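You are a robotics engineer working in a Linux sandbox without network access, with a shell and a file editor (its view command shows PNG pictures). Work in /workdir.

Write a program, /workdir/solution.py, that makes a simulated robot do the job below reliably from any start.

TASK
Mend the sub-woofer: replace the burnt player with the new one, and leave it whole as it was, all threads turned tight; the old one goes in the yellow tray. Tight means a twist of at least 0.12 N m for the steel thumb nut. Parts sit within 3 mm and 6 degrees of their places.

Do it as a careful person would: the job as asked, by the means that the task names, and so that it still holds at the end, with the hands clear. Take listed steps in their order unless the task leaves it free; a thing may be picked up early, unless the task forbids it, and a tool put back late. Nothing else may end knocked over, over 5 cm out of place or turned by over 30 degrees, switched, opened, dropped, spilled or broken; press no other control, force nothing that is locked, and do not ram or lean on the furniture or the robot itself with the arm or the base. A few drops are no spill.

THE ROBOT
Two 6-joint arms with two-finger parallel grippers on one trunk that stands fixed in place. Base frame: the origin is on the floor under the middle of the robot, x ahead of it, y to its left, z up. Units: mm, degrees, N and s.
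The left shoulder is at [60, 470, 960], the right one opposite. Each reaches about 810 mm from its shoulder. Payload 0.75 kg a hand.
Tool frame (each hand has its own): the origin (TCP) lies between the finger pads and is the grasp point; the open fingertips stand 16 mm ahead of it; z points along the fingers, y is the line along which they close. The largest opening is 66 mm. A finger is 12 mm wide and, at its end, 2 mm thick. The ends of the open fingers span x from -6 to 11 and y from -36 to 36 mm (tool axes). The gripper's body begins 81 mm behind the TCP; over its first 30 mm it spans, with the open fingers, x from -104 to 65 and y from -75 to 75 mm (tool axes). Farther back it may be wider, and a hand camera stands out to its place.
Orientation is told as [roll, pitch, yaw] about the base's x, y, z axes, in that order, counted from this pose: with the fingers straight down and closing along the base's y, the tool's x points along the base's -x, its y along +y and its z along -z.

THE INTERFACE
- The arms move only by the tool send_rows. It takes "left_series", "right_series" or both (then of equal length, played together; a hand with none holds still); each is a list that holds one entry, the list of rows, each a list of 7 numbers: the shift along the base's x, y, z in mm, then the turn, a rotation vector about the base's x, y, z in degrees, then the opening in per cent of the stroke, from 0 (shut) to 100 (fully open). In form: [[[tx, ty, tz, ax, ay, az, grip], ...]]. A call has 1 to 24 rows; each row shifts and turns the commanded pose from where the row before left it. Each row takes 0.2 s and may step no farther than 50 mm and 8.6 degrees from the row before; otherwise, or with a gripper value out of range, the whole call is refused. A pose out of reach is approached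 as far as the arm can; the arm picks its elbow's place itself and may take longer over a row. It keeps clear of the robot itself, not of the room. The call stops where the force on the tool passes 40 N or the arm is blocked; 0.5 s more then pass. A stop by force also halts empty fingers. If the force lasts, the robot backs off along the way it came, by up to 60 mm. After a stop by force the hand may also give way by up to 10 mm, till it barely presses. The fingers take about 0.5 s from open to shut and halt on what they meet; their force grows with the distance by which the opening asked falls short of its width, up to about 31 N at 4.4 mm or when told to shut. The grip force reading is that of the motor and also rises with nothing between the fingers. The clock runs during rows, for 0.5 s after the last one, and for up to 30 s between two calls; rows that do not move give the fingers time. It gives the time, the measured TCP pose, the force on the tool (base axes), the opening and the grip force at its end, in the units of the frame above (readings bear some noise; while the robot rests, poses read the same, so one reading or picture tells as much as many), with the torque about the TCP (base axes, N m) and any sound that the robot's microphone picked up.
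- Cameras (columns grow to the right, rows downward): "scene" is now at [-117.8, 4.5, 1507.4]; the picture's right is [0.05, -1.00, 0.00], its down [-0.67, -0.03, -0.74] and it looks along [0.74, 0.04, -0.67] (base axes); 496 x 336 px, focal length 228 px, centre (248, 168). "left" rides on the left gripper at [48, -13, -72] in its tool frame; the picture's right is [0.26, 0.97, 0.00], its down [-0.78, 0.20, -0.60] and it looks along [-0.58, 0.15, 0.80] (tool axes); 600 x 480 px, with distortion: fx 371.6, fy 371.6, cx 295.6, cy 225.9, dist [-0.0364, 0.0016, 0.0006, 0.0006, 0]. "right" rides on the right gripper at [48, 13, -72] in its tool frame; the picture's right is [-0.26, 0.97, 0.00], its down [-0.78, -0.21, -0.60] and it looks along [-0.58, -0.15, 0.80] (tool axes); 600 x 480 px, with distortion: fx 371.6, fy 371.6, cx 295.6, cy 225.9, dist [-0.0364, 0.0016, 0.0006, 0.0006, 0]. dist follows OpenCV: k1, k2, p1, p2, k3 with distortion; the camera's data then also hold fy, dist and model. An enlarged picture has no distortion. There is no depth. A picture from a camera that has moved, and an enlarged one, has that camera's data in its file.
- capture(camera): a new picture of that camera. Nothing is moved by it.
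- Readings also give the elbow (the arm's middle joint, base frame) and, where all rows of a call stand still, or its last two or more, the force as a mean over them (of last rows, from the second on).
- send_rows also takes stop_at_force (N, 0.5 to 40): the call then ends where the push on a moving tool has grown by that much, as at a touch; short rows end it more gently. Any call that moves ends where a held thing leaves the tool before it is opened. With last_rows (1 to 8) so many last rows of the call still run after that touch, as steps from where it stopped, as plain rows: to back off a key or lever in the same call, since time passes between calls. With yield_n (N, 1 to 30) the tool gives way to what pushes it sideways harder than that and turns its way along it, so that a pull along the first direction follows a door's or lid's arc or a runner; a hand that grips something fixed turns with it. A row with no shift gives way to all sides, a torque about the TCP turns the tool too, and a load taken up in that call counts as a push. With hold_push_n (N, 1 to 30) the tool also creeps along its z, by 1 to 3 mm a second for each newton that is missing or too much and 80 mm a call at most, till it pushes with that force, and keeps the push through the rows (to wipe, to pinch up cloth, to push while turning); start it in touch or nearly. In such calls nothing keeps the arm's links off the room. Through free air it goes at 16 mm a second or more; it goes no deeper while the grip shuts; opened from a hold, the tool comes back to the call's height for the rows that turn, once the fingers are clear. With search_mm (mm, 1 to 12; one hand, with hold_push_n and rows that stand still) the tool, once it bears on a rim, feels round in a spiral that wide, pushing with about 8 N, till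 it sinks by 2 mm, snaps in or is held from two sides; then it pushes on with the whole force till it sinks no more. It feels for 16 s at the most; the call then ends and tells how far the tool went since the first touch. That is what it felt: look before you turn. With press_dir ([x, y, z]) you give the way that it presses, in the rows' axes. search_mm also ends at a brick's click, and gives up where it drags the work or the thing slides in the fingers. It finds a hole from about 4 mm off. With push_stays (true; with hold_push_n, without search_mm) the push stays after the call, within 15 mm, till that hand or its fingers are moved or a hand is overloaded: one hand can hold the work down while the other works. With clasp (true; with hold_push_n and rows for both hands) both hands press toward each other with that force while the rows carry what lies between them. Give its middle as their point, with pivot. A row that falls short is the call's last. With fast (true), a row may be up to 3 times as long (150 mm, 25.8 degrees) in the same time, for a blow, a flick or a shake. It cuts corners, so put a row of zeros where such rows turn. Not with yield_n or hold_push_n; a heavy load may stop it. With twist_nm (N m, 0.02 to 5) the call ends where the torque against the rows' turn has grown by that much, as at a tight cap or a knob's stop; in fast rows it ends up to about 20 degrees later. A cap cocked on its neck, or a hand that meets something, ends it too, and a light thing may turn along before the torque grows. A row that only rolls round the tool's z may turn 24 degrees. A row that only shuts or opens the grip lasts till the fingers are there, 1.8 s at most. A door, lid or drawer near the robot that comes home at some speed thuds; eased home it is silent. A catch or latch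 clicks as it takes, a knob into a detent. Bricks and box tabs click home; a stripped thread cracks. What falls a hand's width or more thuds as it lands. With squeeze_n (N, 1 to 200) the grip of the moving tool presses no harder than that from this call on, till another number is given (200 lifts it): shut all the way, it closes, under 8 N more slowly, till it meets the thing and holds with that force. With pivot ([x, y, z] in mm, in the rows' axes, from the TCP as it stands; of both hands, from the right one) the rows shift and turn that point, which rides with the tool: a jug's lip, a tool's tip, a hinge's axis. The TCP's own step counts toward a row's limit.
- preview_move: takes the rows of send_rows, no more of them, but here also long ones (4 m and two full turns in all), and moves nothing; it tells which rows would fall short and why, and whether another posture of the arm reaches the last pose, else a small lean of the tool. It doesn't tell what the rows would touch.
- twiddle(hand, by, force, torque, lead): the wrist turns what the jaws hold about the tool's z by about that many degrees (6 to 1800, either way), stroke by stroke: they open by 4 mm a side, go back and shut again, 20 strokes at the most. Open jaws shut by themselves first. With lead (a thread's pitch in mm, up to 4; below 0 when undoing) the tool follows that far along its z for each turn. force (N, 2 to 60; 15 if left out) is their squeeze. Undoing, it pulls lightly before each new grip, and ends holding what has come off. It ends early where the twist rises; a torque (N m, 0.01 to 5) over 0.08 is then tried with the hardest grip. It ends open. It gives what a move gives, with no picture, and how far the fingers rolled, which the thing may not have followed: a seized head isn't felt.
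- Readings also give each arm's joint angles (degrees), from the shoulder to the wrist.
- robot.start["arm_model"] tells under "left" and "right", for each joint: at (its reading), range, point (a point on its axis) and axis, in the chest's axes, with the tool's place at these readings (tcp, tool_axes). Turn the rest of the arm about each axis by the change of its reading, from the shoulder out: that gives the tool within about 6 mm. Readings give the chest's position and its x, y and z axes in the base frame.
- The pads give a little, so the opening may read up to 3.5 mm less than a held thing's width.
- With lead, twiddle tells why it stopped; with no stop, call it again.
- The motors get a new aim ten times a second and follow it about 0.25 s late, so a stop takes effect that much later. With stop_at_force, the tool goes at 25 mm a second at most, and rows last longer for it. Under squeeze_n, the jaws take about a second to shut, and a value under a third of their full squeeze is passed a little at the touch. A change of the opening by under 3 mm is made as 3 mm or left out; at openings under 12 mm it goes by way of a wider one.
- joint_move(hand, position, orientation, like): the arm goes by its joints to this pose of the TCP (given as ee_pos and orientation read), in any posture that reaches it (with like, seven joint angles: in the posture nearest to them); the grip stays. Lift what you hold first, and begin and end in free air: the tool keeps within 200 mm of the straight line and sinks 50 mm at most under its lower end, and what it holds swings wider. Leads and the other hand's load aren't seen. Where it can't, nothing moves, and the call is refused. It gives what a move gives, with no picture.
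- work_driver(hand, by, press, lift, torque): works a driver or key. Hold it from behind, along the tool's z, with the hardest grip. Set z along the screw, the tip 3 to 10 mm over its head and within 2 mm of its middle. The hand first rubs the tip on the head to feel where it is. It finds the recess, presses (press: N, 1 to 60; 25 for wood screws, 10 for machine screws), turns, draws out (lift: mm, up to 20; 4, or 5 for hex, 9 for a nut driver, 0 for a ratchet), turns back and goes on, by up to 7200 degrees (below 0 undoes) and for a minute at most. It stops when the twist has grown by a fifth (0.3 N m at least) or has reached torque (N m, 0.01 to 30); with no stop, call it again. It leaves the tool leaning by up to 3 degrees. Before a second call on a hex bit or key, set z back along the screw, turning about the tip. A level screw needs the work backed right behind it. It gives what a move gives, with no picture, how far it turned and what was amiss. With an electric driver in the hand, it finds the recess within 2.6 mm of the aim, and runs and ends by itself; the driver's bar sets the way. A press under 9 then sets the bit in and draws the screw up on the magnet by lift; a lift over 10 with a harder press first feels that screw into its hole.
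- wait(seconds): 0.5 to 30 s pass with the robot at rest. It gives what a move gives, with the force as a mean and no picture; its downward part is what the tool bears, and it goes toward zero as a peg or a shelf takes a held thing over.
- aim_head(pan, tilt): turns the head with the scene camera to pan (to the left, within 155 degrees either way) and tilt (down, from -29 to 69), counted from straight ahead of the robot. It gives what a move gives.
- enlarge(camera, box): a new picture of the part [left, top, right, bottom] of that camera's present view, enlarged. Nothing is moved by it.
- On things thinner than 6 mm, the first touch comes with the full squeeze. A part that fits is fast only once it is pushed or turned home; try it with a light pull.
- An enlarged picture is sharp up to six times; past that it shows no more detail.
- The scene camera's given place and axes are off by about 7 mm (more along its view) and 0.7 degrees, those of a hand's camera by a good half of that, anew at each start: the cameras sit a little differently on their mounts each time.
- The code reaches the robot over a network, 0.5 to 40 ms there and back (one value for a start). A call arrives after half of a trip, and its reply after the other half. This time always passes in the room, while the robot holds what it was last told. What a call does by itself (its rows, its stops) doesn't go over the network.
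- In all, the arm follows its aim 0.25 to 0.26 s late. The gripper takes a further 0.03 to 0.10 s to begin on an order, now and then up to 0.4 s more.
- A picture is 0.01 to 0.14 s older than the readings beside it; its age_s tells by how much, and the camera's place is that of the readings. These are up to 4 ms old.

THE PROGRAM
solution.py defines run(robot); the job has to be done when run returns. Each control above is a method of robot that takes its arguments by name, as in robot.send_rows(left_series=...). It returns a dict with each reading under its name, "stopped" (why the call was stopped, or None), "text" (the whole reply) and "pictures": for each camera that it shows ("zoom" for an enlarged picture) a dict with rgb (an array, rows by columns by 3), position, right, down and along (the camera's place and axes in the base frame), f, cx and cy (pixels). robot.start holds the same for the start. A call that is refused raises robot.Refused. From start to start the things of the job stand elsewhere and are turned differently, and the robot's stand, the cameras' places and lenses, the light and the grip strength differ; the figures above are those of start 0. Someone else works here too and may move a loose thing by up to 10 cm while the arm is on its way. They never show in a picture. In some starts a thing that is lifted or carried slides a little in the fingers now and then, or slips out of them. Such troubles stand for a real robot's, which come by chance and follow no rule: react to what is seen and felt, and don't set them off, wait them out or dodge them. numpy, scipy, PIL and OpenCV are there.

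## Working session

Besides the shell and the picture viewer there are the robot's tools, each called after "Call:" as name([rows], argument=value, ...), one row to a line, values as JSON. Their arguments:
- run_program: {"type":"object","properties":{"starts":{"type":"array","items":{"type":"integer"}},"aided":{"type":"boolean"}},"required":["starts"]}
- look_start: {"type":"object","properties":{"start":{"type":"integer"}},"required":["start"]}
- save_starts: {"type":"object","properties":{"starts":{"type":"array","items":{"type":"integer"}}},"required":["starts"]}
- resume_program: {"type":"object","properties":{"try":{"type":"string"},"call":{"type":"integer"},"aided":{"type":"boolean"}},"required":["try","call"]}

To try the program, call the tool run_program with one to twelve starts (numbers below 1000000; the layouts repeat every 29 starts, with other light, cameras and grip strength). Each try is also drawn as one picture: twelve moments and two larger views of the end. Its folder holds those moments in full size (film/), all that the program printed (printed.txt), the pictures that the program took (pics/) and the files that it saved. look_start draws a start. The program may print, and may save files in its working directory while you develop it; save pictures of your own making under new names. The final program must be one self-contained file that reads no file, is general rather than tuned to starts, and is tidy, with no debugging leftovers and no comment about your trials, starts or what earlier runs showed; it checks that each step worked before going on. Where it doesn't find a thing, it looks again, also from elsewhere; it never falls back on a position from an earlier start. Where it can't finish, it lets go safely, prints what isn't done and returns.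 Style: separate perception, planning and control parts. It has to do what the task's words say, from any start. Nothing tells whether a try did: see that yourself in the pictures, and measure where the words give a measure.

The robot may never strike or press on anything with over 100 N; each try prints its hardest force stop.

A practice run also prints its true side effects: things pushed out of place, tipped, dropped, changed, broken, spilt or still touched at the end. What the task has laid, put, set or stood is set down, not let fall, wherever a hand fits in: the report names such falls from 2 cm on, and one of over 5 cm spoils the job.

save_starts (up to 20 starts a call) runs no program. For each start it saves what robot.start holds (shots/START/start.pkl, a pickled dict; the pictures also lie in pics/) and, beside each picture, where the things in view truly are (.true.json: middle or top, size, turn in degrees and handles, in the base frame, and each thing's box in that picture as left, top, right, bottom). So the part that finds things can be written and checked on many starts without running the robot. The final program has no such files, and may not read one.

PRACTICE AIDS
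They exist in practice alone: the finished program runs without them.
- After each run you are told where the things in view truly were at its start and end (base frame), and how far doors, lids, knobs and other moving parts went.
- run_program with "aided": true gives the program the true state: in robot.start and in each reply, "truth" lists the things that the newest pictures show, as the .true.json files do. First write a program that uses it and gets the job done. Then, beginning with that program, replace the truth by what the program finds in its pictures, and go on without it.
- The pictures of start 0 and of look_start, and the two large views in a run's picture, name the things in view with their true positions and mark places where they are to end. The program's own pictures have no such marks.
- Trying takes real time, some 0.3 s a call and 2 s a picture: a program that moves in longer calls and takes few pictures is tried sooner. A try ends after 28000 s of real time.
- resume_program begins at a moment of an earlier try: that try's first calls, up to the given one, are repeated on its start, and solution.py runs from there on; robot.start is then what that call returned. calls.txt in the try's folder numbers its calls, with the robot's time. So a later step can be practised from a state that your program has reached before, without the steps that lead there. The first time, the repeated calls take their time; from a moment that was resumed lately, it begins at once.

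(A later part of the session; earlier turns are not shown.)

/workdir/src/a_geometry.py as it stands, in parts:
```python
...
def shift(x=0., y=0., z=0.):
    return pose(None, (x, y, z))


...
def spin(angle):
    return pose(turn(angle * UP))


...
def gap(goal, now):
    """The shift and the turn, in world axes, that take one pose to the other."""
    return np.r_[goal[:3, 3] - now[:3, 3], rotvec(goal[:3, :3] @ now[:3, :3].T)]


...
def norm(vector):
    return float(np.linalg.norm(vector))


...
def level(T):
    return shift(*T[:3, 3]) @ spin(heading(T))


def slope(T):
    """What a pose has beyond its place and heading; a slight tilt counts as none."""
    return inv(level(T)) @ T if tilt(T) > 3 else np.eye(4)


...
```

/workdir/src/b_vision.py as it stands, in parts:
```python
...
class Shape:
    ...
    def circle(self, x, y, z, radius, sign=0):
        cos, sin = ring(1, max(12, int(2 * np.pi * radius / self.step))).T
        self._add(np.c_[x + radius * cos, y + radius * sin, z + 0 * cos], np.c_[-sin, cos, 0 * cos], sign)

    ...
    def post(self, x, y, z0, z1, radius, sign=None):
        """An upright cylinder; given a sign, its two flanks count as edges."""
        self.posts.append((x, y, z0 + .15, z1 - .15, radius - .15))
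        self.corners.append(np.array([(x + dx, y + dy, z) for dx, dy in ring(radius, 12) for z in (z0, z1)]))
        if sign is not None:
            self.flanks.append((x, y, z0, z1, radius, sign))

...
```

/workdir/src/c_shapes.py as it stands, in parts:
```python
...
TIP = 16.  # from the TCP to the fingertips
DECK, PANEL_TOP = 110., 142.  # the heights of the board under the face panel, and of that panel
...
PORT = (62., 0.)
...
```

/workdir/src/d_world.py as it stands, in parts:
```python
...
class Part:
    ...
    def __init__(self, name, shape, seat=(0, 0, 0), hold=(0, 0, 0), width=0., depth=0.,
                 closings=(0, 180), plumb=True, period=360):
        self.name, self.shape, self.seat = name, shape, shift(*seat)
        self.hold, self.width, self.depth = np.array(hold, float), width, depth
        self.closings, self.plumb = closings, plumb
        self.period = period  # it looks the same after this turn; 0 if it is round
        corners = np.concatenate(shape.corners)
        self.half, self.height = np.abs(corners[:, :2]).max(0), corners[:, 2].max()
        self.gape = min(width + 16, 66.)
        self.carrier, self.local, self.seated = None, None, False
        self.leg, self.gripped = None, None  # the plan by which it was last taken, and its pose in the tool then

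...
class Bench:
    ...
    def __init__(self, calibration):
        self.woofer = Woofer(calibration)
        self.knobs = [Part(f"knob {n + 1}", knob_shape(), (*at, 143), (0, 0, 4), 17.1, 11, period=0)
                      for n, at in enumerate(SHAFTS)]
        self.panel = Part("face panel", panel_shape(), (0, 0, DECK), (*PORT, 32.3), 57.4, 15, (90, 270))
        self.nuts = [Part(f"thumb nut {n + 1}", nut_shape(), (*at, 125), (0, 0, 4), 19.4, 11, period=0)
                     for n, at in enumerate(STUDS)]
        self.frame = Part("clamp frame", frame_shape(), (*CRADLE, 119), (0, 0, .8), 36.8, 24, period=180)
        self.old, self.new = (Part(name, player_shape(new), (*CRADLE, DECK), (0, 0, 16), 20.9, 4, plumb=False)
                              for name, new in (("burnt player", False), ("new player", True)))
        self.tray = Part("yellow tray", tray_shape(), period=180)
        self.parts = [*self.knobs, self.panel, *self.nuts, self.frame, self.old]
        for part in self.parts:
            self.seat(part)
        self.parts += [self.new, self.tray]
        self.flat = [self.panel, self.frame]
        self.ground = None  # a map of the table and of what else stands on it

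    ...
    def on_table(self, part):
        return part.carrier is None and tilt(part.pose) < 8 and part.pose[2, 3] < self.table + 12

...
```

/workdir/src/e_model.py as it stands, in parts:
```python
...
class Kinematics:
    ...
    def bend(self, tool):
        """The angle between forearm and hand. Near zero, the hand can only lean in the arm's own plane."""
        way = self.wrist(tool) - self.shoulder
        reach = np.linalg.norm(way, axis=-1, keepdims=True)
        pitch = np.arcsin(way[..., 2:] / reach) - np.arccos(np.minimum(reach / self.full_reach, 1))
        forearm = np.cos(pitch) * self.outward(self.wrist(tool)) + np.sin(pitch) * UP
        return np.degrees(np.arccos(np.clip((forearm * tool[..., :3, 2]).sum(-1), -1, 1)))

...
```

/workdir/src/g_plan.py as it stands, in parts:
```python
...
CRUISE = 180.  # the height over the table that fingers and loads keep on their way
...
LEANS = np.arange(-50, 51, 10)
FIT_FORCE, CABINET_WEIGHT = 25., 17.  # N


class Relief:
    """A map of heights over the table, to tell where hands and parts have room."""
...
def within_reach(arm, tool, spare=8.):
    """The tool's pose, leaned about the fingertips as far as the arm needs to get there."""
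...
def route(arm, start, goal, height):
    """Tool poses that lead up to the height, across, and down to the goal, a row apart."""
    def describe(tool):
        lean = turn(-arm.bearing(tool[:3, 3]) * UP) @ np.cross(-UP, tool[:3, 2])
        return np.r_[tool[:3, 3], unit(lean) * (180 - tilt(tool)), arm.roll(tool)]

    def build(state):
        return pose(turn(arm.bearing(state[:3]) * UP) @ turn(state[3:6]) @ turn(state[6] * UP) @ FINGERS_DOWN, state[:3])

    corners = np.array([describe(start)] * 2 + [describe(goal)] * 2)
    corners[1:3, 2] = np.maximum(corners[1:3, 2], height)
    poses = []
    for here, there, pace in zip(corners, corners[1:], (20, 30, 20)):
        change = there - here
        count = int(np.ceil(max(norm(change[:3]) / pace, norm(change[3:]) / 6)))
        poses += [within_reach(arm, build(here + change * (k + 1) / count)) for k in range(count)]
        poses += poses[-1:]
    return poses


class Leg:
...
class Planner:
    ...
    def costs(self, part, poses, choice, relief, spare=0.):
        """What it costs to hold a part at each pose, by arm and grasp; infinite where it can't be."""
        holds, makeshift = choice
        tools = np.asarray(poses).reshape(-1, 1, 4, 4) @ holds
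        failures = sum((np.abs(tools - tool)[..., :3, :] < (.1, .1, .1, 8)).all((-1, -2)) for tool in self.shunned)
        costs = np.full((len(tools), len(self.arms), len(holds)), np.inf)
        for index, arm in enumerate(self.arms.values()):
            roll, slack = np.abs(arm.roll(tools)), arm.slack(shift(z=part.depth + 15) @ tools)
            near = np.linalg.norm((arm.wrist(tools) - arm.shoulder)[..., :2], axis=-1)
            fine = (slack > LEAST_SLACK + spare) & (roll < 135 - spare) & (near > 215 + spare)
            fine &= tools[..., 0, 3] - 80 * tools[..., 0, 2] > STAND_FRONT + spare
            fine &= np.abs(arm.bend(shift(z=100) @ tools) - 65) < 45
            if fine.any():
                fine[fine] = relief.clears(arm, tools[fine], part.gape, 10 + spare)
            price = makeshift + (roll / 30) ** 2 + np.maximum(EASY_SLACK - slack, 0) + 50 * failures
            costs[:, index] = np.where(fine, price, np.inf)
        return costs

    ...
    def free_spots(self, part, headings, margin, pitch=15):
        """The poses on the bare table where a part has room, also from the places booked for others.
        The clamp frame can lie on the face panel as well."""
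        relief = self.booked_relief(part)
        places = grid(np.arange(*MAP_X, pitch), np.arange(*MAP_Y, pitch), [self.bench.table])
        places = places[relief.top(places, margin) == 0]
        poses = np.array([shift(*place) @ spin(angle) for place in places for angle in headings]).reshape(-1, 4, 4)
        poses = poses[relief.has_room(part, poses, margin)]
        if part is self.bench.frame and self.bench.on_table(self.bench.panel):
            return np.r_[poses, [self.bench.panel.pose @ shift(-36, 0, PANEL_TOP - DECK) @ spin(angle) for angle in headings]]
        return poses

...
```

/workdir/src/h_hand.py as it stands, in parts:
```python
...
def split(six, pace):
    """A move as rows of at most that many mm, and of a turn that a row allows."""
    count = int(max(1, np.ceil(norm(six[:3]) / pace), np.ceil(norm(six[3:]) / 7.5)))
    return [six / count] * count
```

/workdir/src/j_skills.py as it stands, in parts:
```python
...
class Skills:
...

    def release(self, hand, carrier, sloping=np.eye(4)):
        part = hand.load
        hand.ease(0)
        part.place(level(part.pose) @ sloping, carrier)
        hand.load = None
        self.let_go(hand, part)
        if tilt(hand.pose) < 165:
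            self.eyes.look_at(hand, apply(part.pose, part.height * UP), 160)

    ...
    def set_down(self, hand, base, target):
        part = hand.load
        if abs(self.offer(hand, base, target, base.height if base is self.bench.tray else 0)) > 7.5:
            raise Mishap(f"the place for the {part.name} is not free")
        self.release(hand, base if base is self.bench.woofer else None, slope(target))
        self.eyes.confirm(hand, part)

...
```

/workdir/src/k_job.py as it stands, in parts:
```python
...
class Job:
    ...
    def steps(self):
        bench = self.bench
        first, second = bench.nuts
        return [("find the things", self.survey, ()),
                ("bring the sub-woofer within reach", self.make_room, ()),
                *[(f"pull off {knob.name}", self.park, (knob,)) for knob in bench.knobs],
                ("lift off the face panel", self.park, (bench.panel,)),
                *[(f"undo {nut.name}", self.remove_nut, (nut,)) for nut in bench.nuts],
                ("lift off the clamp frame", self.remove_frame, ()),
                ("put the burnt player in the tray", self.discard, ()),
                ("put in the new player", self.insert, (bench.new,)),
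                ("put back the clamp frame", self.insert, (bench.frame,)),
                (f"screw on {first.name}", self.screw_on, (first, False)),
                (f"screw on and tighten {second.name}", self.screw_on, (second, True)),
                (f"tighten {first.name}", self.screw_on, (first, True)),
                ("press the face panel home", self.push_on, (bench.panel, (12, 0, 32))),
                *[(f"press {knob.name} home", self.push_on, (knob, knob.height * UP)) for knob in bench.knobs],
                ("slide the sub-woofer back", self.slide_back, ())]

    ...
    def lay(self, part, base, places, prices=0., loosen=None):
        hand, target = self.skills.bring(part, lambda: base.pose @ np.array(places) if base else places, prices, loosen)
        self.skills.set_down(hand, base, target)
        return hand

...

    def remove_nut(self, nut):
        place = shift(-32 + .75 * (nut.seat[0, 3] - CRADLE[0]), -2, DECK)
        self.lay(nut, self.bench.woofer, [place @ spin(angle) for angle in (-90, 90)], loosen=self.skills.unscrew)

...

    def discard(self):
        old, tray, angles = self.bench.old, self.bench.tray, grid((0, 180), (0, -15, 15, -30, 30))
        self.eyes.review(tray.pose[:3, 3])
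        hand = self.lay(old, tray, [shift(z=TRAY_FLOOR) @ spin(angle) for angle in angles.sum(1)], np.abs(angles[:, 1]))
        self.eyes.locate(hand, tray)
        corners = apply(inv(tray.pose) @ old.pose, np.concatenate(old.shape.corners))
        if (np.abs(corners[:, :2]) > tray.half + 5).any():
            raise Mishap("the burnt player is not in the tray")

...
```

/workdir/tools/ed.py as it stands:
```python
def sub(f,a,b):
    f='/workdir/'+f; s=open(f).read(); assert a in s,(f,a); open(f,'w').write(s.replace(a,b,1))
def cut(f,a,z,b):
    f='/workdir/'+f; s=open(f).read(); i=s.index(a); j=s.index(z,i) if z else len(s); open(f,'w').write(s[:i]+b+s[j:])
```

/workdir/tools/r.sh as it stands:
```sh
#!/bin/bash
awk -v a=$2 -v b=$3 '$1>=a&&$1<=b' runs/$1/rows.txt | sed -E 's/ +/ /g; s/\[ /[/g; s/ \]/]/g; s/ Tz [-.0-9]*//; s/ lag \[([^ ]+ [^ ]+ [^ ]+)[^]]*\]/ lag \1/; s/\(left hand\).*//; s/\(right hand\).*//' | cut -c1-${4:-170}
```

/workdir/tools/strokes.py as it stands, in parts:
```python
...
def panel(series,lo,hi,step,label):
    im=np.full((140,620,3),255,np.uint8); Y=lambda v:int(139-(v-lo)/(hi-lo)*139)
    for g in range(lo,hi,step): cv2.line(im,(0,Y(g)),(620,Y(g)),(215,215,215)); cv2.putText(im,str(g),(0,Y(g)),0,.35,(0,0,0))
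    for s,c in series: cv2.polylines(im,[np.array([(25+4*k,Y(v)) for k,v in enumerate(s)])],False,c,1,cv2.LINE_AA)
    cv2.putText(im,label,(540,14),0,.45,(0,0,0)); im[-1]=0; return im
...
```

```bash
cd /workdir && cat src/h_hand.py && cat tools/show2.py && cat tools/ed.py
```

```text
# ======================================================================================
# Control: one hand
# ======================================================================================

STILL = np.zeros(6)


class Hand:
    """The joints are soft and sticky. The tool stops at a repeatable place only if it comes down
    to it the same way each time, and it follows small shifts much better than small turns."""
    STROKE = 66.
    STIFFNESS = np.array([43, 265, 227, 78, 37, 10.])  # of the joints, in N m for a radian
    SAG, DRAG = 5., 12.  # the loads, in N, by which the tool hangs under its aim at rest, and going up
    ROLL_FRICTION = .04  # N m

    def __init__(self, robot, side, calibration):
        self.robot, self.side, self.calibration = robot, side, calibration
        self.arm = calibration.arms[side]
        self.note(robot.start)
        self.told_mount = inv(self.arm.tool) @ View(robot.start["pictures"][side]).read
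        calibration.mounts[side] = self.told_mount
        self.grip, self.load, self.sounds = 100., None, ""
        self.aim = moved(self.read, self.SAG * self.give())  # the pose that the rows have commanded
        self.free_lag = STILL  # how the aim differed from the tool when that last came down in free air
        self.slanted = 0.  # the strain that the aim is set aside for

    # ---- readings

    def note(self, reply):
        angles = reply[self.side + "_orientation"]
        self.read = pose(Rotation.from_euler("xyz", angles, degrees=True).as_matrix() @ FINGERS_DOWN,
                         reply[self.side + "_ee_pos"])
        self.joints = np.array(reply[self.side + "_joint angles"], float)[Kinematics.MOVING]
        self.opening = float(reply[self.side + "_grip_width"])
        self.force = np.array(reply.get(self.side + "_mean force", reply[self.side + "_force"]), float)
        self.twist = -self.read[:3, 2] @ reply[self.side + "_torque"] - self.ROLL_FRICTION  # against a clockwise turn

    @property
    def pose(self):
        return self.calibration.tool(self.side, self.read, self.joints)

    @property
    def strain(self):
        """How far the aim pulls upward on the tool, in mm."""
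        return self.aim[2, 3] - self.read[2, 3] - self.free_lag[2]

    def give(self):
        """How the aim has to leave the tool for each newton of a plumb pull."""
        J = self.arm.jacobian(self.joints)
        return J @ np.degrees(np.degrees(J[2]) / 1000 / self.STIFFNESS)

    def miss(self, goal):
        """The way from the fingertips, or from the foot of their load, to where they are at the goal."""
        point = self.load.local[:3, 3] if self.load else TIP * UP
        return apply(goal, point) - apply(self.pose, point)

    def reading_for(self, goal):
        """What the tool will read when it truly is at the goal."""
        joints = self.joints.copy()
        for waypoint in route(self.arm, self.read, goal, 0)[3::4]:
            joints = self.arm.solve(waypoint, joints)
        read = goal
        for _ in range(3):
            joints = self.arm.solve(within_reach(self.arm, read), joints)
            read = read @ inv(self.calibration.tool(self.side, read, joints)) @ goal
        return within_reach(self.arm, read)

    # ---- moves through free air

    def send(self, steps, grips=None):
        grips = [self.grip] * len(steps) if grips is None else grips
        rows = [[float(value) for value in step] + [float(grip)] for step, grip in zip(steps, grips)]
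        self.grip = grips[-1]
        for first in range(0, len(rows), 24):
            try:
                reply = self.robot.send_rows(**{self.side + "_series": [rows[first:first + 24]]})
            except self.robot.Refused as refusal:
                raise Mishap(f"a move was refused: {refusal}") from refusal
            self.note(reply)
            self.sounds += " ".join(line for line in reply["text"].splitlines() if line.startswith("heard"))
            for step in steps[first:first + 24]:
                self.aim = moved(self.aim, step)
            trouble = reply["stopped"] or "short by" in reply["text"] and "a move fell short"
            if trouble:
                self.aim, self.free_lag, self.slanted = pose(self.aim[:3, :3], self.read[:3, 3]), STILL, 0.
                if norm(gap(self.aim, self.read)) > 3:
                    self.aim = self.read
            if self.load and self.opening < self.load.width - 8:
                part, self.load = self.load, None
                part.place(part.pose)
                raise Lost(part)
            if trouble:
                raise Mishap(trouble)

    def follow(self, aims, pause=1):
        aims = [self.aim] + aims
        self.send([step for here, there in zip(aims, aims[1:]) for step in split(gap(there, here), 45)] + [STILL] * pause)

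    def run_up(self, aim):
        """The pose over an aim from which every joint takes up its play on the way down."""
        outward = self.arm.outward(aim[:3, 3])
        return within_reach(self.arm, shift(*(25 * UP - 2 * outward + 3 * np.cross(UP, outward))) @ aim, 2)

    def come_down(self, way, aim):
        self.follow(way + [moved(aim, gap(way[-1], aim) * share) for share in (1, .6, .25, 0)], 2)
        self.free_lag, self.slanted = gap(self.aim, self.read), 0.

    def travel(self, goal):
        """Goes to a pose by way of a height at which hand and load pass over everything."""
        hanging = TIP
        if self.load:
            hanging = max(TIP, self.pose[2, 3] - apply(self.load.pose, np.concatenate(self.load.shape.corners))[:, 2].min())
        height = self.calibration.box()[2, 3] + CRUISE + hanging + self.read[2, 3] - self.pose[2, 3] + 10
        change = gap(goal, self.pose)
        if norm(change[:2]) < 8 and norm(change[3:]) < 8:
            height = 0
        aim = self.reading_for(goal)
        self.come_down(route(self.arm, self.aim, self.run_up(aim), height), aim)

    def settle(self, goal, across=.5, along=1.5):
        """Comes down to a nearby goal again and again, with a better aim each time, till it is there.
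        The landings scatter, so it gets less choosy as it goes on."""
        wanted = self.reading_for(goal)
        for attempt in range(11):
            miss, twist, leeway = self.miss(goal), gap(wanted, self.read)[3:], .12 * attempt
            askew = attempt < 3 and (norm(twist[:2]) > 1.2 or abs(twist[2]) > .7)
            if attempt and self.force[2] > 7:
                if miss[2] < -3.5:
                    raise Mishap(f"something is in the way of the {self.side} hand")
                goal = shift(z=-miss[2]) @ goal
                miss[2] = (self.force[2] - 5) / 3
            if attempt and not askew and norm(miss[:2]) < across + leeway and abs(miss[2]) < along + leeway:
                return
            aim = moved(self.aim, gap(wanted, self.read)) if askew else shift(*miss * max(1 - attempt / 6, .4)) @ self.aim
            aim = within_reach(self.arm, aim, 3)
            top = self.run_up(aim)
            self.come_down([moved(self.aim, gap(top, self.aim) / 2), top], aim)
        for _ in range(8):
            if abs(self.miss(goal)[2]) > along + 1:
                self.inch(np.clip(self.miss(goal)[2], -3, 4), goal)

    def glide(self, goal):
        """Goes straight to a nearby place without turning."""
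        start = apply(self.pose, TIP * UP)
        for point in np.linspace(start, start + self.miss(goal), int(norm(self.miss(goal)) / 25) + 2)[1:]:
            self.send(split(np.r_[point - apply(self.pose, TIP * UP), 0, 0, 0], 10) + [STILL])

    def rise(self, height):
        strain = self.DRAG * self.give()[2]
        start = moved(self.aim, self.slant(strain) + np.r_[0, 0, max(strain - self.strain, 0), 0, 0, 0])
        self.follow([within_reach(self.arm, shift(z=z) @ start, 3) for z in np.linspace(0, height, int(height / 8) + 2)])

    def withdraw(self):
        """Lets go of what it isn't carrying, and rises clear of the work."""
        if not self.load and not self.grip:
            self.ease()
            self.set_grip(self.opening + 10)
        depth = self.calibration.box()[2, 3] + CRUISE + TIP - self.pose[2, 3]
        if depth > 0:
            self.rise(min(depth, 45))
        self.restate_aim()

    def restate_aim(self):
        """Rows only tell changes, and a stop leaves the commanded pose in doubt; this makes it known."""
        angles = Rotation.from_matrix(self.aim[:3, :3] @ FINGERS_DOWN).as_euler("xyz", degrees=True)
        with suppress(self.robot.Refused):
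            self.note(self.robot.joint_move(hand=self.side, position=self.aim[:3, 3].tolist(), orientation=angles.tolist(),
                                            like=np.insert(self.joints, 2, 0).tolist()))

    def retire(self):
        """Goes out of the way of the other arm and of the scene camera."""
        side = np.sign(self.arm.shoulder[1])
        goal = pose(FINGERS_DOWN, self.arm.shoulder + (190, -40 * side, 130))
        if norm(gap(goal, self.pose)[:3]) > 40:
            self.travel(goal)

    # ---- moves in touch

        self.send([STILL], [float(np.clip(100 * opening / self.STROKE, 0, 100))])

    def slant(self, strain):
        """The step aside that makes a plumb force of a strain."""
        give, change, self.slanted = self.give(), strain - self.slanted, strain
        return change * give / give[2] * (1, 1, 0, 1, 1, 1)

    def ease(self, lift=SAG):
        """Takes back what the hand presses or pulls with. With no lift, it just stays in touch."""
        self.slanted = lift * self.give()[2]
        self.send(split(self.free_lag + lift * self.give() - gap(self.aim, self.read), 8) + [STILL])

    def inch(self, height, toward=None):
        """A short step up or down, steered toward the plumb line through a pose unless that strains the elbow."""
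        aside = np.zeros(2) if toward is None else np.clip(.6 * self.miss(toward)[:2], -1, 1)
        outward = self.arm.outward(self.read[:3, 3])[:2]
        push = self.force[:2] @ outward
        if abs(push) > 14:
            aside += outward * (push / 40 - aside @ outward)
        strain = self.strain + height / 2 if abs(self.strain) > 3 or height > 0 else 0
        self.send([np.r_[aside, height, 0, 0, 0] + self.slant(strain), STILL])

    def sink(self, goal, steer_above=0.):
        """Goes down over the goal till it bears lightly, or is 8 mm under it; gives the height left."""
        drag, self.sounds = np.clip(self.force[2], 2, 6), ""
        for _ in range(30):
            height = -self.miss(goal)[2]
            if self.force[2] > drag + 4 or self.strain < -8 or height < -8:
                break
            self.inch(-4 if height > 6 else -2.5, goal if height > steer_above and self.strain > -3 else None)
        return -self.miss(goal)[2]

    def press(self, force):
        """Presses down with up to that force; tells whether something has snapped home."""
        while self.force[2] < force and norm(self.force) < 35 and self.strain > -60 and "snap" not in self.sounds:
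            self.inch(-3 if self.force[2] < 24 else -1.5)
        return "snap" in self.sounds

    def pull(self, height, force, yielding=2.5):
        """Draws straight up with up to that force; tells whether the thing has come free by that height.
        It eases off where more than the thing's own weight has come along by `yielding` mm."""
        start, self.sounds = self.pose, ""
        self.ease()
        while self.force[2] > -force and self.strain < 75:
            self.inch(3, start)
            risen = -self.miss(start)[2]
            if self.force[2] < -11 and "pop" not in self.sounds:
                if risen > yielding:
                    break
            elif risen >= height:
                return True
        self.ease()
        return "pop" in self.sounds

    def bear_down(self, force):
        """Leans on what the fingertips touch with about that force."""
        for _ in range(10):
            if self.force[2] < force - 2:
                self.send(split(-min(force - self.force[2], 7) * self.give(), 8) + [STILL] * 2)

    def drag(self, goal):
        """Takes what it grips along over the table. Across the arm, the aim has to run far ahead for that."""
        way = unit(self.miss(goal) * (1, 1, 0))
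        for _ in range(60):
            miss, across = self.miss(goal) * (1, 1, 0), np.cross(UP, self.arm.outward(self.read[:3, 3]))
            if miss @ way < 3:
                return
            if norm(self.force[:2]) > 28 or norm(gap(self.aim, self.read)[:2]) > 70:
                break
            step = .4 * (miss - way * (miss @ way)) + way * min(miss @ way, 6)
            step += across * (step @ across) + UP * np.clip((self.SAG + 1) * self.give()[2] - self.strain, -5, 5)
            self.send(split(np.r_[step, gap(goal, self.pose)[3:] * (.3, .3, .6)], 5))
        raise Mishap("what the hand drags is stuck")

    def stroke(self, angle, end, count=1, shares=(.5, .5, 0)):
        """Opens, rolls back by the angle, grips and turns by these shares of it toward the pose `end`.
        Angles run anticlockwise from above. Along the closing line the aim follows the force, not the eye."""
        miss, askew, closing = self.miss(end), gap(end, self.pose)[3:], self.pose[:3, 1]
        outward, push = self.arm.outward(self.read[:3, 3]), self.force * (1, 1, 0) * min(1, 8 / norm(self.force + 1e-6))
        push -= outward * (push @ outward) * (1 - np.sqrt(np.clip(self.arm.slack(self.read) / 150, 0, 1)))
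        miss = .5 * (miss - closing * (miss @ closing)) + .07 * push
        fix = np.r_[np.clip(miss, -4, 4), np.clip(.5 * askew, -3, 3) * (norm(askew) > 1.5)]
        roll = np.r_[0, 0, 0, -moved(self.aim, fix)[:3, 2] * angle]
        steps = [share * roll for share in (0, 0, -.5, -.5, 0, *shares)] * count
        steps[1] = fix
        self.send(steps, ([100 * 28 / self.STROKE] * 4 + [0.] * (1 + len(shares))) * count)

    def wind(self, angle, notable):
        """Rolls clockwise by a small angle; gives the twist that the gripped thing then takes.
        A notable twist is the mean of several readings."""
        self.send([np.r_[0, 0, 0, self.aim[:3, 2] * angle]])
        twists = [self.twist]
        while len(twists) < 6 and np.mean(twists) > notable - .03 / len(twists):
            self.send([STILL])
            twists.append(self.twist)
        return np.mean(twists)


def split(six, pace):
    """A move as rows of at most that many mm, and of a turn that a row allows."""
    count = int(max(1, np.ceil(norm(six[:3]) / pace), np.ceil(norm(six[3:]) / 7.5)))
    return [six / count] * count


exec(open('/workdir/tools/v.py').read())
# show2.py run:call ... : pictures with fits from several runs
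C={}; S=[]
for a in sys.argv[1:]:
    r,n=a.split(':'); C.setdefault(r,None); C[r]=C[r] or loadn(r); S.append([l for l in C[r] if l['n']<=int(n)][-1])
mont([shown(l) for l in S],min(len(S),3 if len(S)!=4 else 2),sc=.7 if len(S)>2 else 1,labels=[a[4:] for a in sys.argv[1:]])
def sub(f,a,b):
    f='/workdir/'+f; s=open(f).read(); assert a in s,(f,a); open(f,'w').write(s.replace(a,b,1))
def cut(f,a,z,b):
    f='/workdir/'+f; s=open(f).read(); i=s.index(a); j=s.index(z,i) if z else len(s); open(f,'w').write(s[:i]+b+s[j:])
```

```bash
cd /workdir && sed -n '/STEP 8/,$p' runs/048_start6/full.txt | cut -c1-150 | head -40; tools/r.sh 048_start6 453 463; python3 tools/show2.py 048_start6:453 048_start6:455 048_start0:403 048_start5:609 048_start24:555 048_start24:429
```

```text
 423  786 STEP 8 lift off the clamp frame
 429  797   load m0.59 n224 [-1.1  0.2  0.7  1.1 -0.2  0.1] w 36.7
 443  810   pull (25, 16, 3.5) True Fmin -7.6 w 36.7
 445  813 ** DROP clamp frame [-28.4   3.1 178.2]
 446  814   ** MISHAP the clamp frame is not where it was expected ['offer', 'travel', 'send']
 453  822   see clamp frame 0.85 [  0.4  -2.5 -57.1  -0.8] tilt [6.6 0.4] box [-28.4   1.  121.7]
 453  822 ** found [-28.   1. 124.] [7. 0.] -14 true (array([-27.,   2., 124.]), 6)
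 453  822   leg left stance [0. 0. 0.] lean 0 24.0 [356.1 299. ] -29 True
 455  831   see clamp frame 0.79 [ 0.1  0.3  0.3 -0.2]
 456  834   ** MISHAP something is in the way of the left hand ['pick', 'grasp', 'settle']
 459  837   leg left stance [0. 0. 0.] lean 10 34.0 [356.1 299. ] -29 True
 461  841   see clamp frame 0.82 [ 0.4 -0.2  0.   0.1]
 462  844   ** MISHAP something is in the way of the left hand ['pick', 'grasp', 'settle']
 465  848   leg left stance [0. 0. 0.] lean 0 36.0 [356.1 299. ] -29 True
 467  851   see clamp frame 0.81 [-0.1  0.   0.  -0.1]
 468  855   ** MISHAP something is in the way of the left hand ['pick', 'grasp', 'settle']
 471  858   leg left stance [0. 0. 0.] lean 20 44.0 [356.1 299. ] -29 True
 473  862   see clamp frame 0.81 [ 0.2 -0.1  0.4  0.1]
 474  865   ** MISHAP something is in the way of the left hand ['pick', 'grasp', 'settle']
 477  869   leg left stance [0. 0. 0.] lean 10 46.0 [356.1 299. ] -29 True
 479  873   see clamp frame 0.83 [ 0.1  0.1 -0.4  0. ]
 480  876   ** MISHAP something is in the way of the left hand ['pick', 'grasp', 'settle']
454 831.2 l 15 [34.3 -32.6 -83.1 5.2 -3.1 33.7] tip [-50. 7.2 146.6] F [1.3 -1. 3.] w 53.0 lag 1.2 0.4 -1.4
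456 833.7 l 8 [0. -0.1 -23.8 0. 0. 0.] tip [-50.3 4.6 136.8] F [-3.7 4.3 24.7] w 51.6 lag 0.4 1.9 -14.1
457 835.8 l 8 [3.6 -3.5 56.4 -1.3 -1.3 -0.] tip [-50.1 5.6 162.2] F [0.2 -0.3 -4.6] w 53.0 lag 3. -4.2 31.1
460 840.9 l 13 [-6.1 4.2 -30.7 -1.6 -8.5 -1.6] tip [-50.3 8.2 147.6] F [1.1 -1.9 3.2] w 53.0 lag 0.6 -2.8 14.4
462 844.0 l 8 [1.3 -1.6 -23.6 0. 0. 0.] tip [-48.7 3.5 136.] F [-6. 5.5 22.9] w 51.6 lag -0.1 2.5 -12.
463 846.1 l 8 [4.9 -5.3 58.1 -1.6 -1.6 -0.2] tip [-46.5 2.8 165.3] F [-0.1 0.6 -5.2] w 53.0 lag 2.3 -4.6 28.8
```

View /workdir/view/a.jpg

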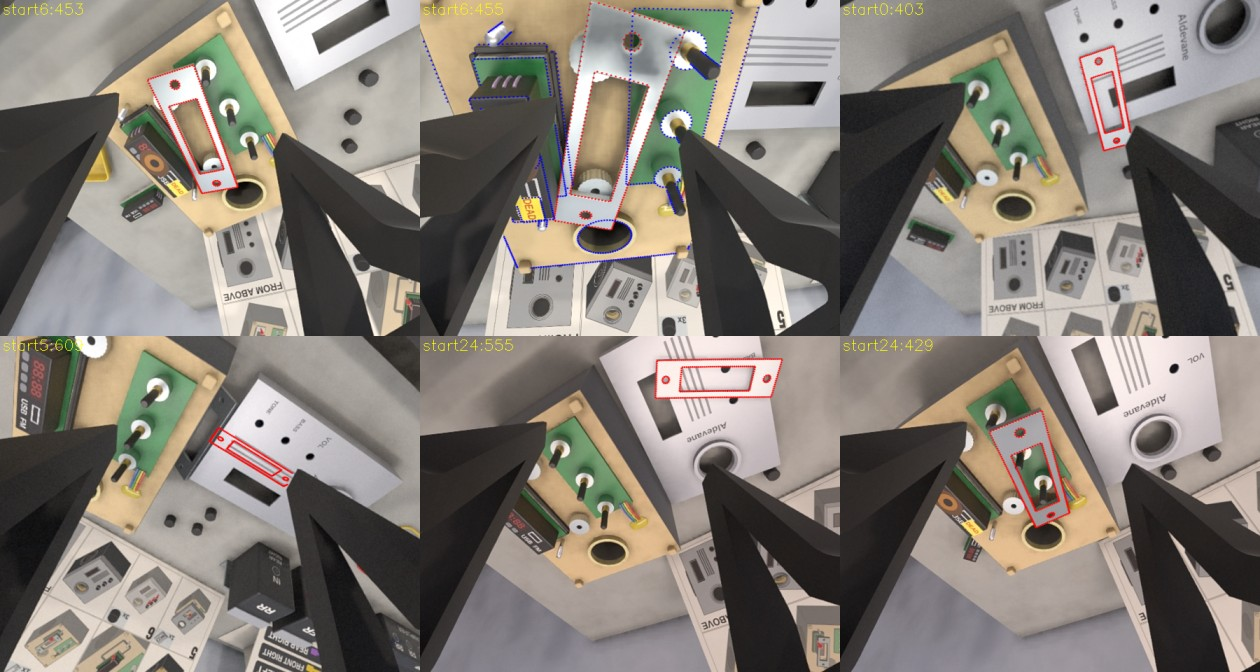

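```bash
cd /workdir && cat src/c_shapes.py
```

```text
# ======================================================================================
# Perception: what the things look like. Each has its origin in the middle of its underside
# and its x along its length; in the sub-woofer, x points to the bass port.
# ======================================================================================

TIP = 16.  # from the TCP to the fingertips
DECK, PANEL_TOP = 110., 142.  # the heights of the board under the face panel, and of that panel
SHAFTS = [(-76., 38.), (-40., 38.), (-4., 38.)]
STUDS = [(-83., -38.), (23., -38.)]
CRADLE = (-30., -38.)
PORT = (62., 0.)
TRAY_FLOOR = 4.
THREAD_PITCH, THREAD_LENGTH = .8, 5.2


def finger_shape(opening, grown=0.):
    shape = Shape(.8)
    for side in (-1, 1):
        y = opening / 2 - .09
        front, rear, outer = np.array([[7.2, side * y, TIP], [-2.6, side * y, TIP - .19], [7.2, side * (y + 2.06), TIP]])
        for start, end in ((rear, rear + 40 * np.array([-.358, side * .1, -1])), (front, rear),
                           (outer + 30 * np.array([.202, side * .438, -1]), outer)):
            inset = .5 * unit(end - start)
            shape.line(start + inset, end - inset, -side)
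        normals = np.array([[0, 0, 1], [1, 0, .202], [-1, 0, .358], [0, -side, -.1], [0, side, .438], [0, 0, -1]])
        shape.hull(normals, (normals * [front, front, rear, front, outer, -80 * UP]).sum(1) + grown)
        y0, y1 = sorted((side * (y + 4), side * (y + 30)))
        shape.block(0, 28, y0, y1, -70, -36)
    return shape


def cabinet_shape():
    shape = Shape(2.)
    shape.rect(-104.6, 104.6, -74.6, 74.6, DECK)
    shape.block(-104.5, 104.5, -74.5, 74.5, 0, DECK)
    shape.block(-50, 50, -83, -74.5, 10, 100)
    shape.rect(-90.1, 13.4, 15.6, 61.8, 111.3, -1)
    shape.circle(*PORT, 116.5, 20.4, -1)
    shape.post(*PORT, DECK, 116.5, 24)
    for x, y in SHAFTS:
        shape.circle(x, y, 125.8, 8, 1)
        shape.post(x, y, DECK, 125.8, 8)
        shape.post(x, y, 135, 153, 3, -1)
    for x, y in STUDS:
        shape.post(x, y, 112, 133, 2.4, 0)
    for x, y in grid((-97, 97), (-67, 67)):
        shape.block(x - 4.5, x + 4.5, y - 4.5, y + 4.5, DECK, 117.5)
    ribs = Shape(2.)
    for x, y, dx, dy in ((0, 17.1, 42, 1.5), (0, -17.1, 42, 1.5), (44.15, 0, 1.5, 15), (-44.15, 0, 1.5, 15)):
        ribs.rect(x - dx, x + dx, y - dy, y + dy, 0, -1)
        ribs.block(x - dx, x + dx, y - dy, y + dy, 0, 4)
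    return shape.join(ribs, (*CRADLE, DECK))


def panel_shape():
    shape = Shape(2.5)
    shape.rect(-105, 105, -75, 75, 32)
    shape.block(-105, 105, -75, 75, -1, 32)
    for y in (12, 5, -2, -9):
        shape.rect(-90, 0, y - 2.5, y, 32, -1)
    shape.rect(-67.5, 7.5, -50.5, -25.5, 32, -1)
    for x, y in SHAFTS:
        shape.circle(x, y, 32, 5, -1)
    shape.circle(*PORT, 40, 29)
    shape.circle(*PORT, 40, 24.9)
    shape.circle(*PORT, 30.1, 21.5, -1)
    shape.post(*PORT, 32, 40, 29)
    shape.bore(*PORT, 30, 40, 24.9)
    shape.paint(GREY, grid((-97, 20, 97), (-65, 20, 65)), 32)
    return shape


def knob_shape():
    shape = Shape(1.2)
    shape.circle(0, 0, 15, 8)
    shape.circle(0, 0, 13.7, 8.9)
    shape.circle(0, 0, 0, 8.9, -1)
    shape.post(0, 0, 0, 13.7, 8.9, -1)
    shape.post(0, 0, 13.7, 15, 8)
    shape.paint(DARK, ring(5.5, 8), 15)
    return shape


def nut_shape():
    shape = Shape(1.)
    shape.circle(0, 0, 12, 10.6)
    shape.circle(0, 0, 3, 10.6)
    shape.circle(0, 0, 12, 2.75)
    shape.post(0, 0, 0, 12, 10.6)
    shape.paint(GREY, ring(6.5, 8), 12)
    return shape


def frame_shape():
    shape = Shape(2.)
    shape.rect(-63, 63, -19, 19, 4.5)
    shape.rect(-37.5, 37.5, -12.3, 12.3, 4.5)
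    for side in (-1, 1):
        shape.circle(53 * side, 0, 4.5, 3.6)
        shape.block(-63, 63, *sorted((12.3 * side, 19 * side)), 0, 4.5)
        shape.block(*sorted((37.5 * side, 63 * side)), -19, 19, 0, 4.5)
    shape.paint(GREY, grid((-56, -44, 44, 56), (-11, 11)), 4.5)
    return shape


def player_shape(new):
    shape = Shape(1.5)
    shape.rect(-34.9, 34.9, -10.6, 10.6, 33)
    shape.block(-34.9, 34.9, -10.6, 10.6, 9, 33)
    shape.rect(-42, 42, -15, 15, 9)
    shape.block(-42, 42, -15, 15, 0, 9)
    shape.paint(GREEN, np.r_[grid((-30, -10, 10, 30), (-13, 13)), grid((-39, 39), (-8, 8))], 9)
    for x in (-27.4, -19.5, -11.6, -3.7) if new else (-27.4,):
        shape.rect(x - 3.1, x + 3.1, -8.3, -3.7, 33, 1)
    if new:
        shape.rect(5.8, 21.2, 1.3, 7.5, 33, 1)
        shape.rect(7.2, 19.8, 2.7, 6.1, 33, -1)
        shape.paint(DARK, [(-32, 4), (-14, -2), (2, 6), (2, 0), (2, -6), (25, 3), (31, 3), (28, 7)], 33)
    else:
        shape.circle(-7.3, .6, 33, 9.5, 1)
        shape.rect(17.7, 35.5, -6, 6, 33, 1)
    return shape


def tray_shape():
    shape = Shape(3.)
    shape.rect(-60, 60, -42.5, 42.5, 21.5)
    shape.block(-60, 60, -42.5, 42.5, 0, 4)
    for side in (-1, 1):
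        shape.block(-60, 60, *sorted((39.5 * side, 42.5 * side)), 0, 21.5)
        shape.block(*sorted((57 * side, 60 * side)), -42.5, 42.5, 0, 21.5)
    shape.paint(YELLOW, grid((-45, -15, 15, 45), (-30, 30)), 14)
    return shape
```

```bash
cd /workdir && cp -r src old/src_048 && cat > /tmp/e.py <<'E'
exec(open('/workdir/tools/ed.py').read())
sub('src/c_shapes.py','''DECK, PANEL_TOP = 110., 142.  # the heights of the board under the face panel, and of that panel
''','''DECK, TUBE_TOP, PANEL_TOP = 110., 116.5, 142.  # the board under the face panel, the port's tube in it, and that panel
''')
sub('src/c_shapes.py','''    shape.circle(*PORT, 116.5, 20.4, -1)
    shape.post(*PORT, DECK, 116.5, 24)''','''    shape.circle(*PORT, TUBE_TOP, 20.4, -1)
    shape.post(*PORT, DECK, TUBE_TOP, 24)''')
sub('src/d_world.py','''                 closings=(0, 180), plumb=True, period=360):''','''                 closings=(0, 180), plumb=True, period=360, clearance=16):''')
sub('src/d_world.py','min(width + 16, 66.)','min(width + clearance, 66.)')
sub('src/d_world.py','36.8, 24, period=180)','36.8, 24, period=180, clearance=8.5)')
sub('src/g_plan.py','''FIT_FORCE, CABINET_WEIGHT = 25., 17.  # N
''','''FIT_FORCE, CABINET_WEIGHT = 25., 17.  # N
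NUT_RESTS = [(-70., 3.), (-20., 3.)]  # where the nuts and the clamp frame wait in the open cabinet
FRAME_RESTS = np.array([shift(*PORT, TUBE_TOP) @ spin(angle) for angle in (0, 180)])
''')
sub('src/g_plan.py','''            fine &= np.abs(arm.bend(shift(z=100) @ tools) - 65) < 45
''','''            fine &= np.abs(arm.bend(raised) - 65) < 45 - min(spare, 0) / 2
''')
sub('src/g_plan.py','''        failures = sum((np.abs(tools - tool)[..., :3, :] < (.1, .1, .1, 8)).all((-1, -2)) for tool in self.shunned)
''','''        raised = tools.copy()
        raised[..., 2, 3] = np.minimum(tools[..., 2, 3] + 100, relief.table + CRUISE + 2 * TIP)
        alike = [np.abs(tools - tool)[..., :3, :] < (.1, .1, .1, 8) for tool in self.shunned]
        failures = sum(same.all((-1, -2)) + .6 * same[..., 3].all(-1) for same in alike)
''')
sub('src/g_plan.py','''        The clamp frame can lie on the face panel as well."""''','''        The clamp frame has its rest in the open cabinet as well."""''')
cut('src/g_plan.py','''        if part is self.bench.frame and self.bench.on_table(self.bench.panel):''','''        return poses

    def choice''','''        if part is self.bench.frame and not self.bench.panel.seated:
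            return np.r_[poses, self.bench.woofer.pose @ FRAME_RESTS]
''')
cut('src/g_plan.py','''    for here, there, pace in zip(corners, corners[1:], (20, 30, 20)):''','''        poses += poses[-1:]''','''    for here, there, pace in zip(corners, corners[1:], (20, 44, 20)):
        change = there - here
        swing = 10 * max(norm(gap(build(here + change * (share + .1)), build(here + change * share))[3:]) for share in (0, .45, .9))
        count = int(np.ceil(max(norm(change[:3]) / pace, swing / 8) - .01))
        poses += [within_reach(arm, build(here + change * (k + 1) / count)) for k in range(count)]
''')
sub('src/h_hand.py','np.ceil(norm(six[3:]) / 7.5)','np.ceil(norm(six[3:]) / 8.4)')
sub('src/h_hand.py','split(gap(there, here), 45)','split(gap(there, here), 48)')
sub('src/j_skills.py','def release(self, hand, carrier, sloping=np.eye(4)):','def release(self, hand, carrier):')
sub('src/j_skills.py','level(part.pose) @ sloping','level(part.pose)')
sub('src/j_skills.py',' else None, slope(target))',' else None)')
cut('src/k_job.py','    def remove_nut(self','    def discard','''    def remove_nut(self, nut, rest):
        places = [shift(*rest, DECK) @ spin(angle) for angle in (-90, 90)]
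        self.lay(nut, self.bench.woofer, places, loosen=self.skills.unscrew)

    def remove_frame(self):
        if not self.bench.on_table(self.bench.frame):
            self.lay(self.bench.frame, self.bench.woofer, FRAME_RESTS)

''')
sub('src/k_job.py','self.remove_nut, (nut,)) for nut in bench.nuts]','self.remove_nut, (nut, rest)) for nut, rest in zip(bench.nuts, NUT_RESTS)]')
E
python3 /tmp/e.py; grep -n "def \|^class " src/b_vision.py; sed -n '/^def refine/,/^def /p;/^class Fit/,/^def /p;/def visible/,/^def /p' src/b_vision.py; grep -n "screens" src/*.py
```

```text
5:class View:
8:    def __init__(self, picture):
21:    def project(self, points):
31:    def pixels(self, points):
35:    def rays(self, pixels):
40:    def inside(self, pixels, border=3):
43:    def screened(self, points):
51:    def silhouettes(self):
57:    def overhead(self, xs, ys, level):
74:def colours(rgb, white):
83:def gradients(rgb, blur):
88:def edge_maps(rgb, cell):
102:class Shape:
108:    def __init__(self, step):
114:    def _add(self, points, tangents, sign):
119:    def line(self, start, end, sign=0):
125:    def rect(self, x0, x1, y0, y1, z, sign=0):
130:    def circle(self, x, y, z, radius, sign=0):
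134:    def paint(self, tint, places, z):
138:    def hull(self, normals, offsets):
142:    def block(self, x0, x1, y0, y1, z0, z1):
146:    def post(self, x, y, z0, z1, radius, sign=None):
153:    def bore(self, x, y, z0, z1, radius):
157:    def join(self, other, place):
166:    def hides(self, points, eye):
186:    def edges(self, eye):
205:class Fit:
208:    def __init__(self, T, weights, covariance):
214:def outline(view, shape, T):
224:def nearest_edges(view, pixels, normals, signs, width):
244:def refine(view, shape, prior, frame, spread, start=None, widths=(6, 4, 3, 2, 1.5, 1, 1, 1)):
266:def sectors(normals, signs):
273:def thinned(count, most):
277:def swivel_guesses(view, shape, T, reach, rolls=(-5, 0, 5), keep=8, cell=3):
301:def colour_match(view, shape, T):
314:class Stencil:
317:    def __init__(self, view, shape, centre, radius, cell=3):
335:    def flattened(self, points):
339:    def scores(self, R):
347:    def place(self, cell):
351:def overhead_guesses(view, shape, centre, radius, headings, keep=10):
360:def guesses_near(view, shape, T):
366:def askew_guesses(view, shape, centres, radius, headings, keep=150):
387:def best_standing(view, shape, guesses, rise=2., lean=.7):
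399:def fit_fingers(views, shapes, told):
401:    def fit_all(views, T, widths):
class Fit:
    """A shape's pose in a camera, with how much of its outline the picture bears out."""

    def __init__(self, T, weights, covariance):
        self.T, self.covariance = T, covariance
        self.support, self.count = float(np.sum(weights)), len(weights)
        self.merit = self.support / (self.count + 10)


def outline(view, shape, T):
def refine(view, shape, prior, frame, spread, start=None, widths=(6, 4, 3, 2, 1.5, 1, 1, 1)):
    """Fits a shape's pose in the camera. `spread` is the doubt about the prior pose: three
    shifts and three turns along the axes of `frame`, which is given in the camera too."""
    T = prior if start is None else start
    stiffness, back = np.asarray(spread, float) ** -2, inv(frame)
    for width in widths:
        points, pixels, normals, signs = outline(view, shape, T)
        if len(points) < 8:
            return Fit(T, [], np.diag(1 / stiffness))
        distance, weight = nearest_edges(view, pixels, normals, signs, width)
        change = back @ T @ inv(prior) @ frame
        state = gap(change, np.eye(4))
        rates = np.stack([((view.project(points + .05 * frame[:3, k]) - pixels) * normals).sum(1) / .05
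                          for k in range(3)], 1)
        jacobian = np.c_[rates, np.radians(np.cross(apply(back, points) - state[:3], rates))]
        trust = weight / (.35 * width ** 2 * max(1, weight.sum() / 60))
        information = jacobian.T @ (jacobian * trust[:, None]) + np.diag(stiffness)
        step = np.linalg.solve(information, jacobian.T @ (trust * distance) - stiffness * state)
        T = frame @ moved(change, step) @ back @ prior
    return Fit(T, weight, np.linalg.inv(information))


def sectors(normals, signs):
src/b_vision.py:17:        self.screens = []  # (shape, pose in the camera) of things that hide others
src/b_vision.py:46:        for shape, T in self.screens:
src/i_eyes.py:34:        view.screens.append((finger_shape(hand.opening, .7), inv(mount)))
src/i_eyes.py:36:            view.screens.append((hand.load.shape, inv(mount) @ hand.load.local))
```

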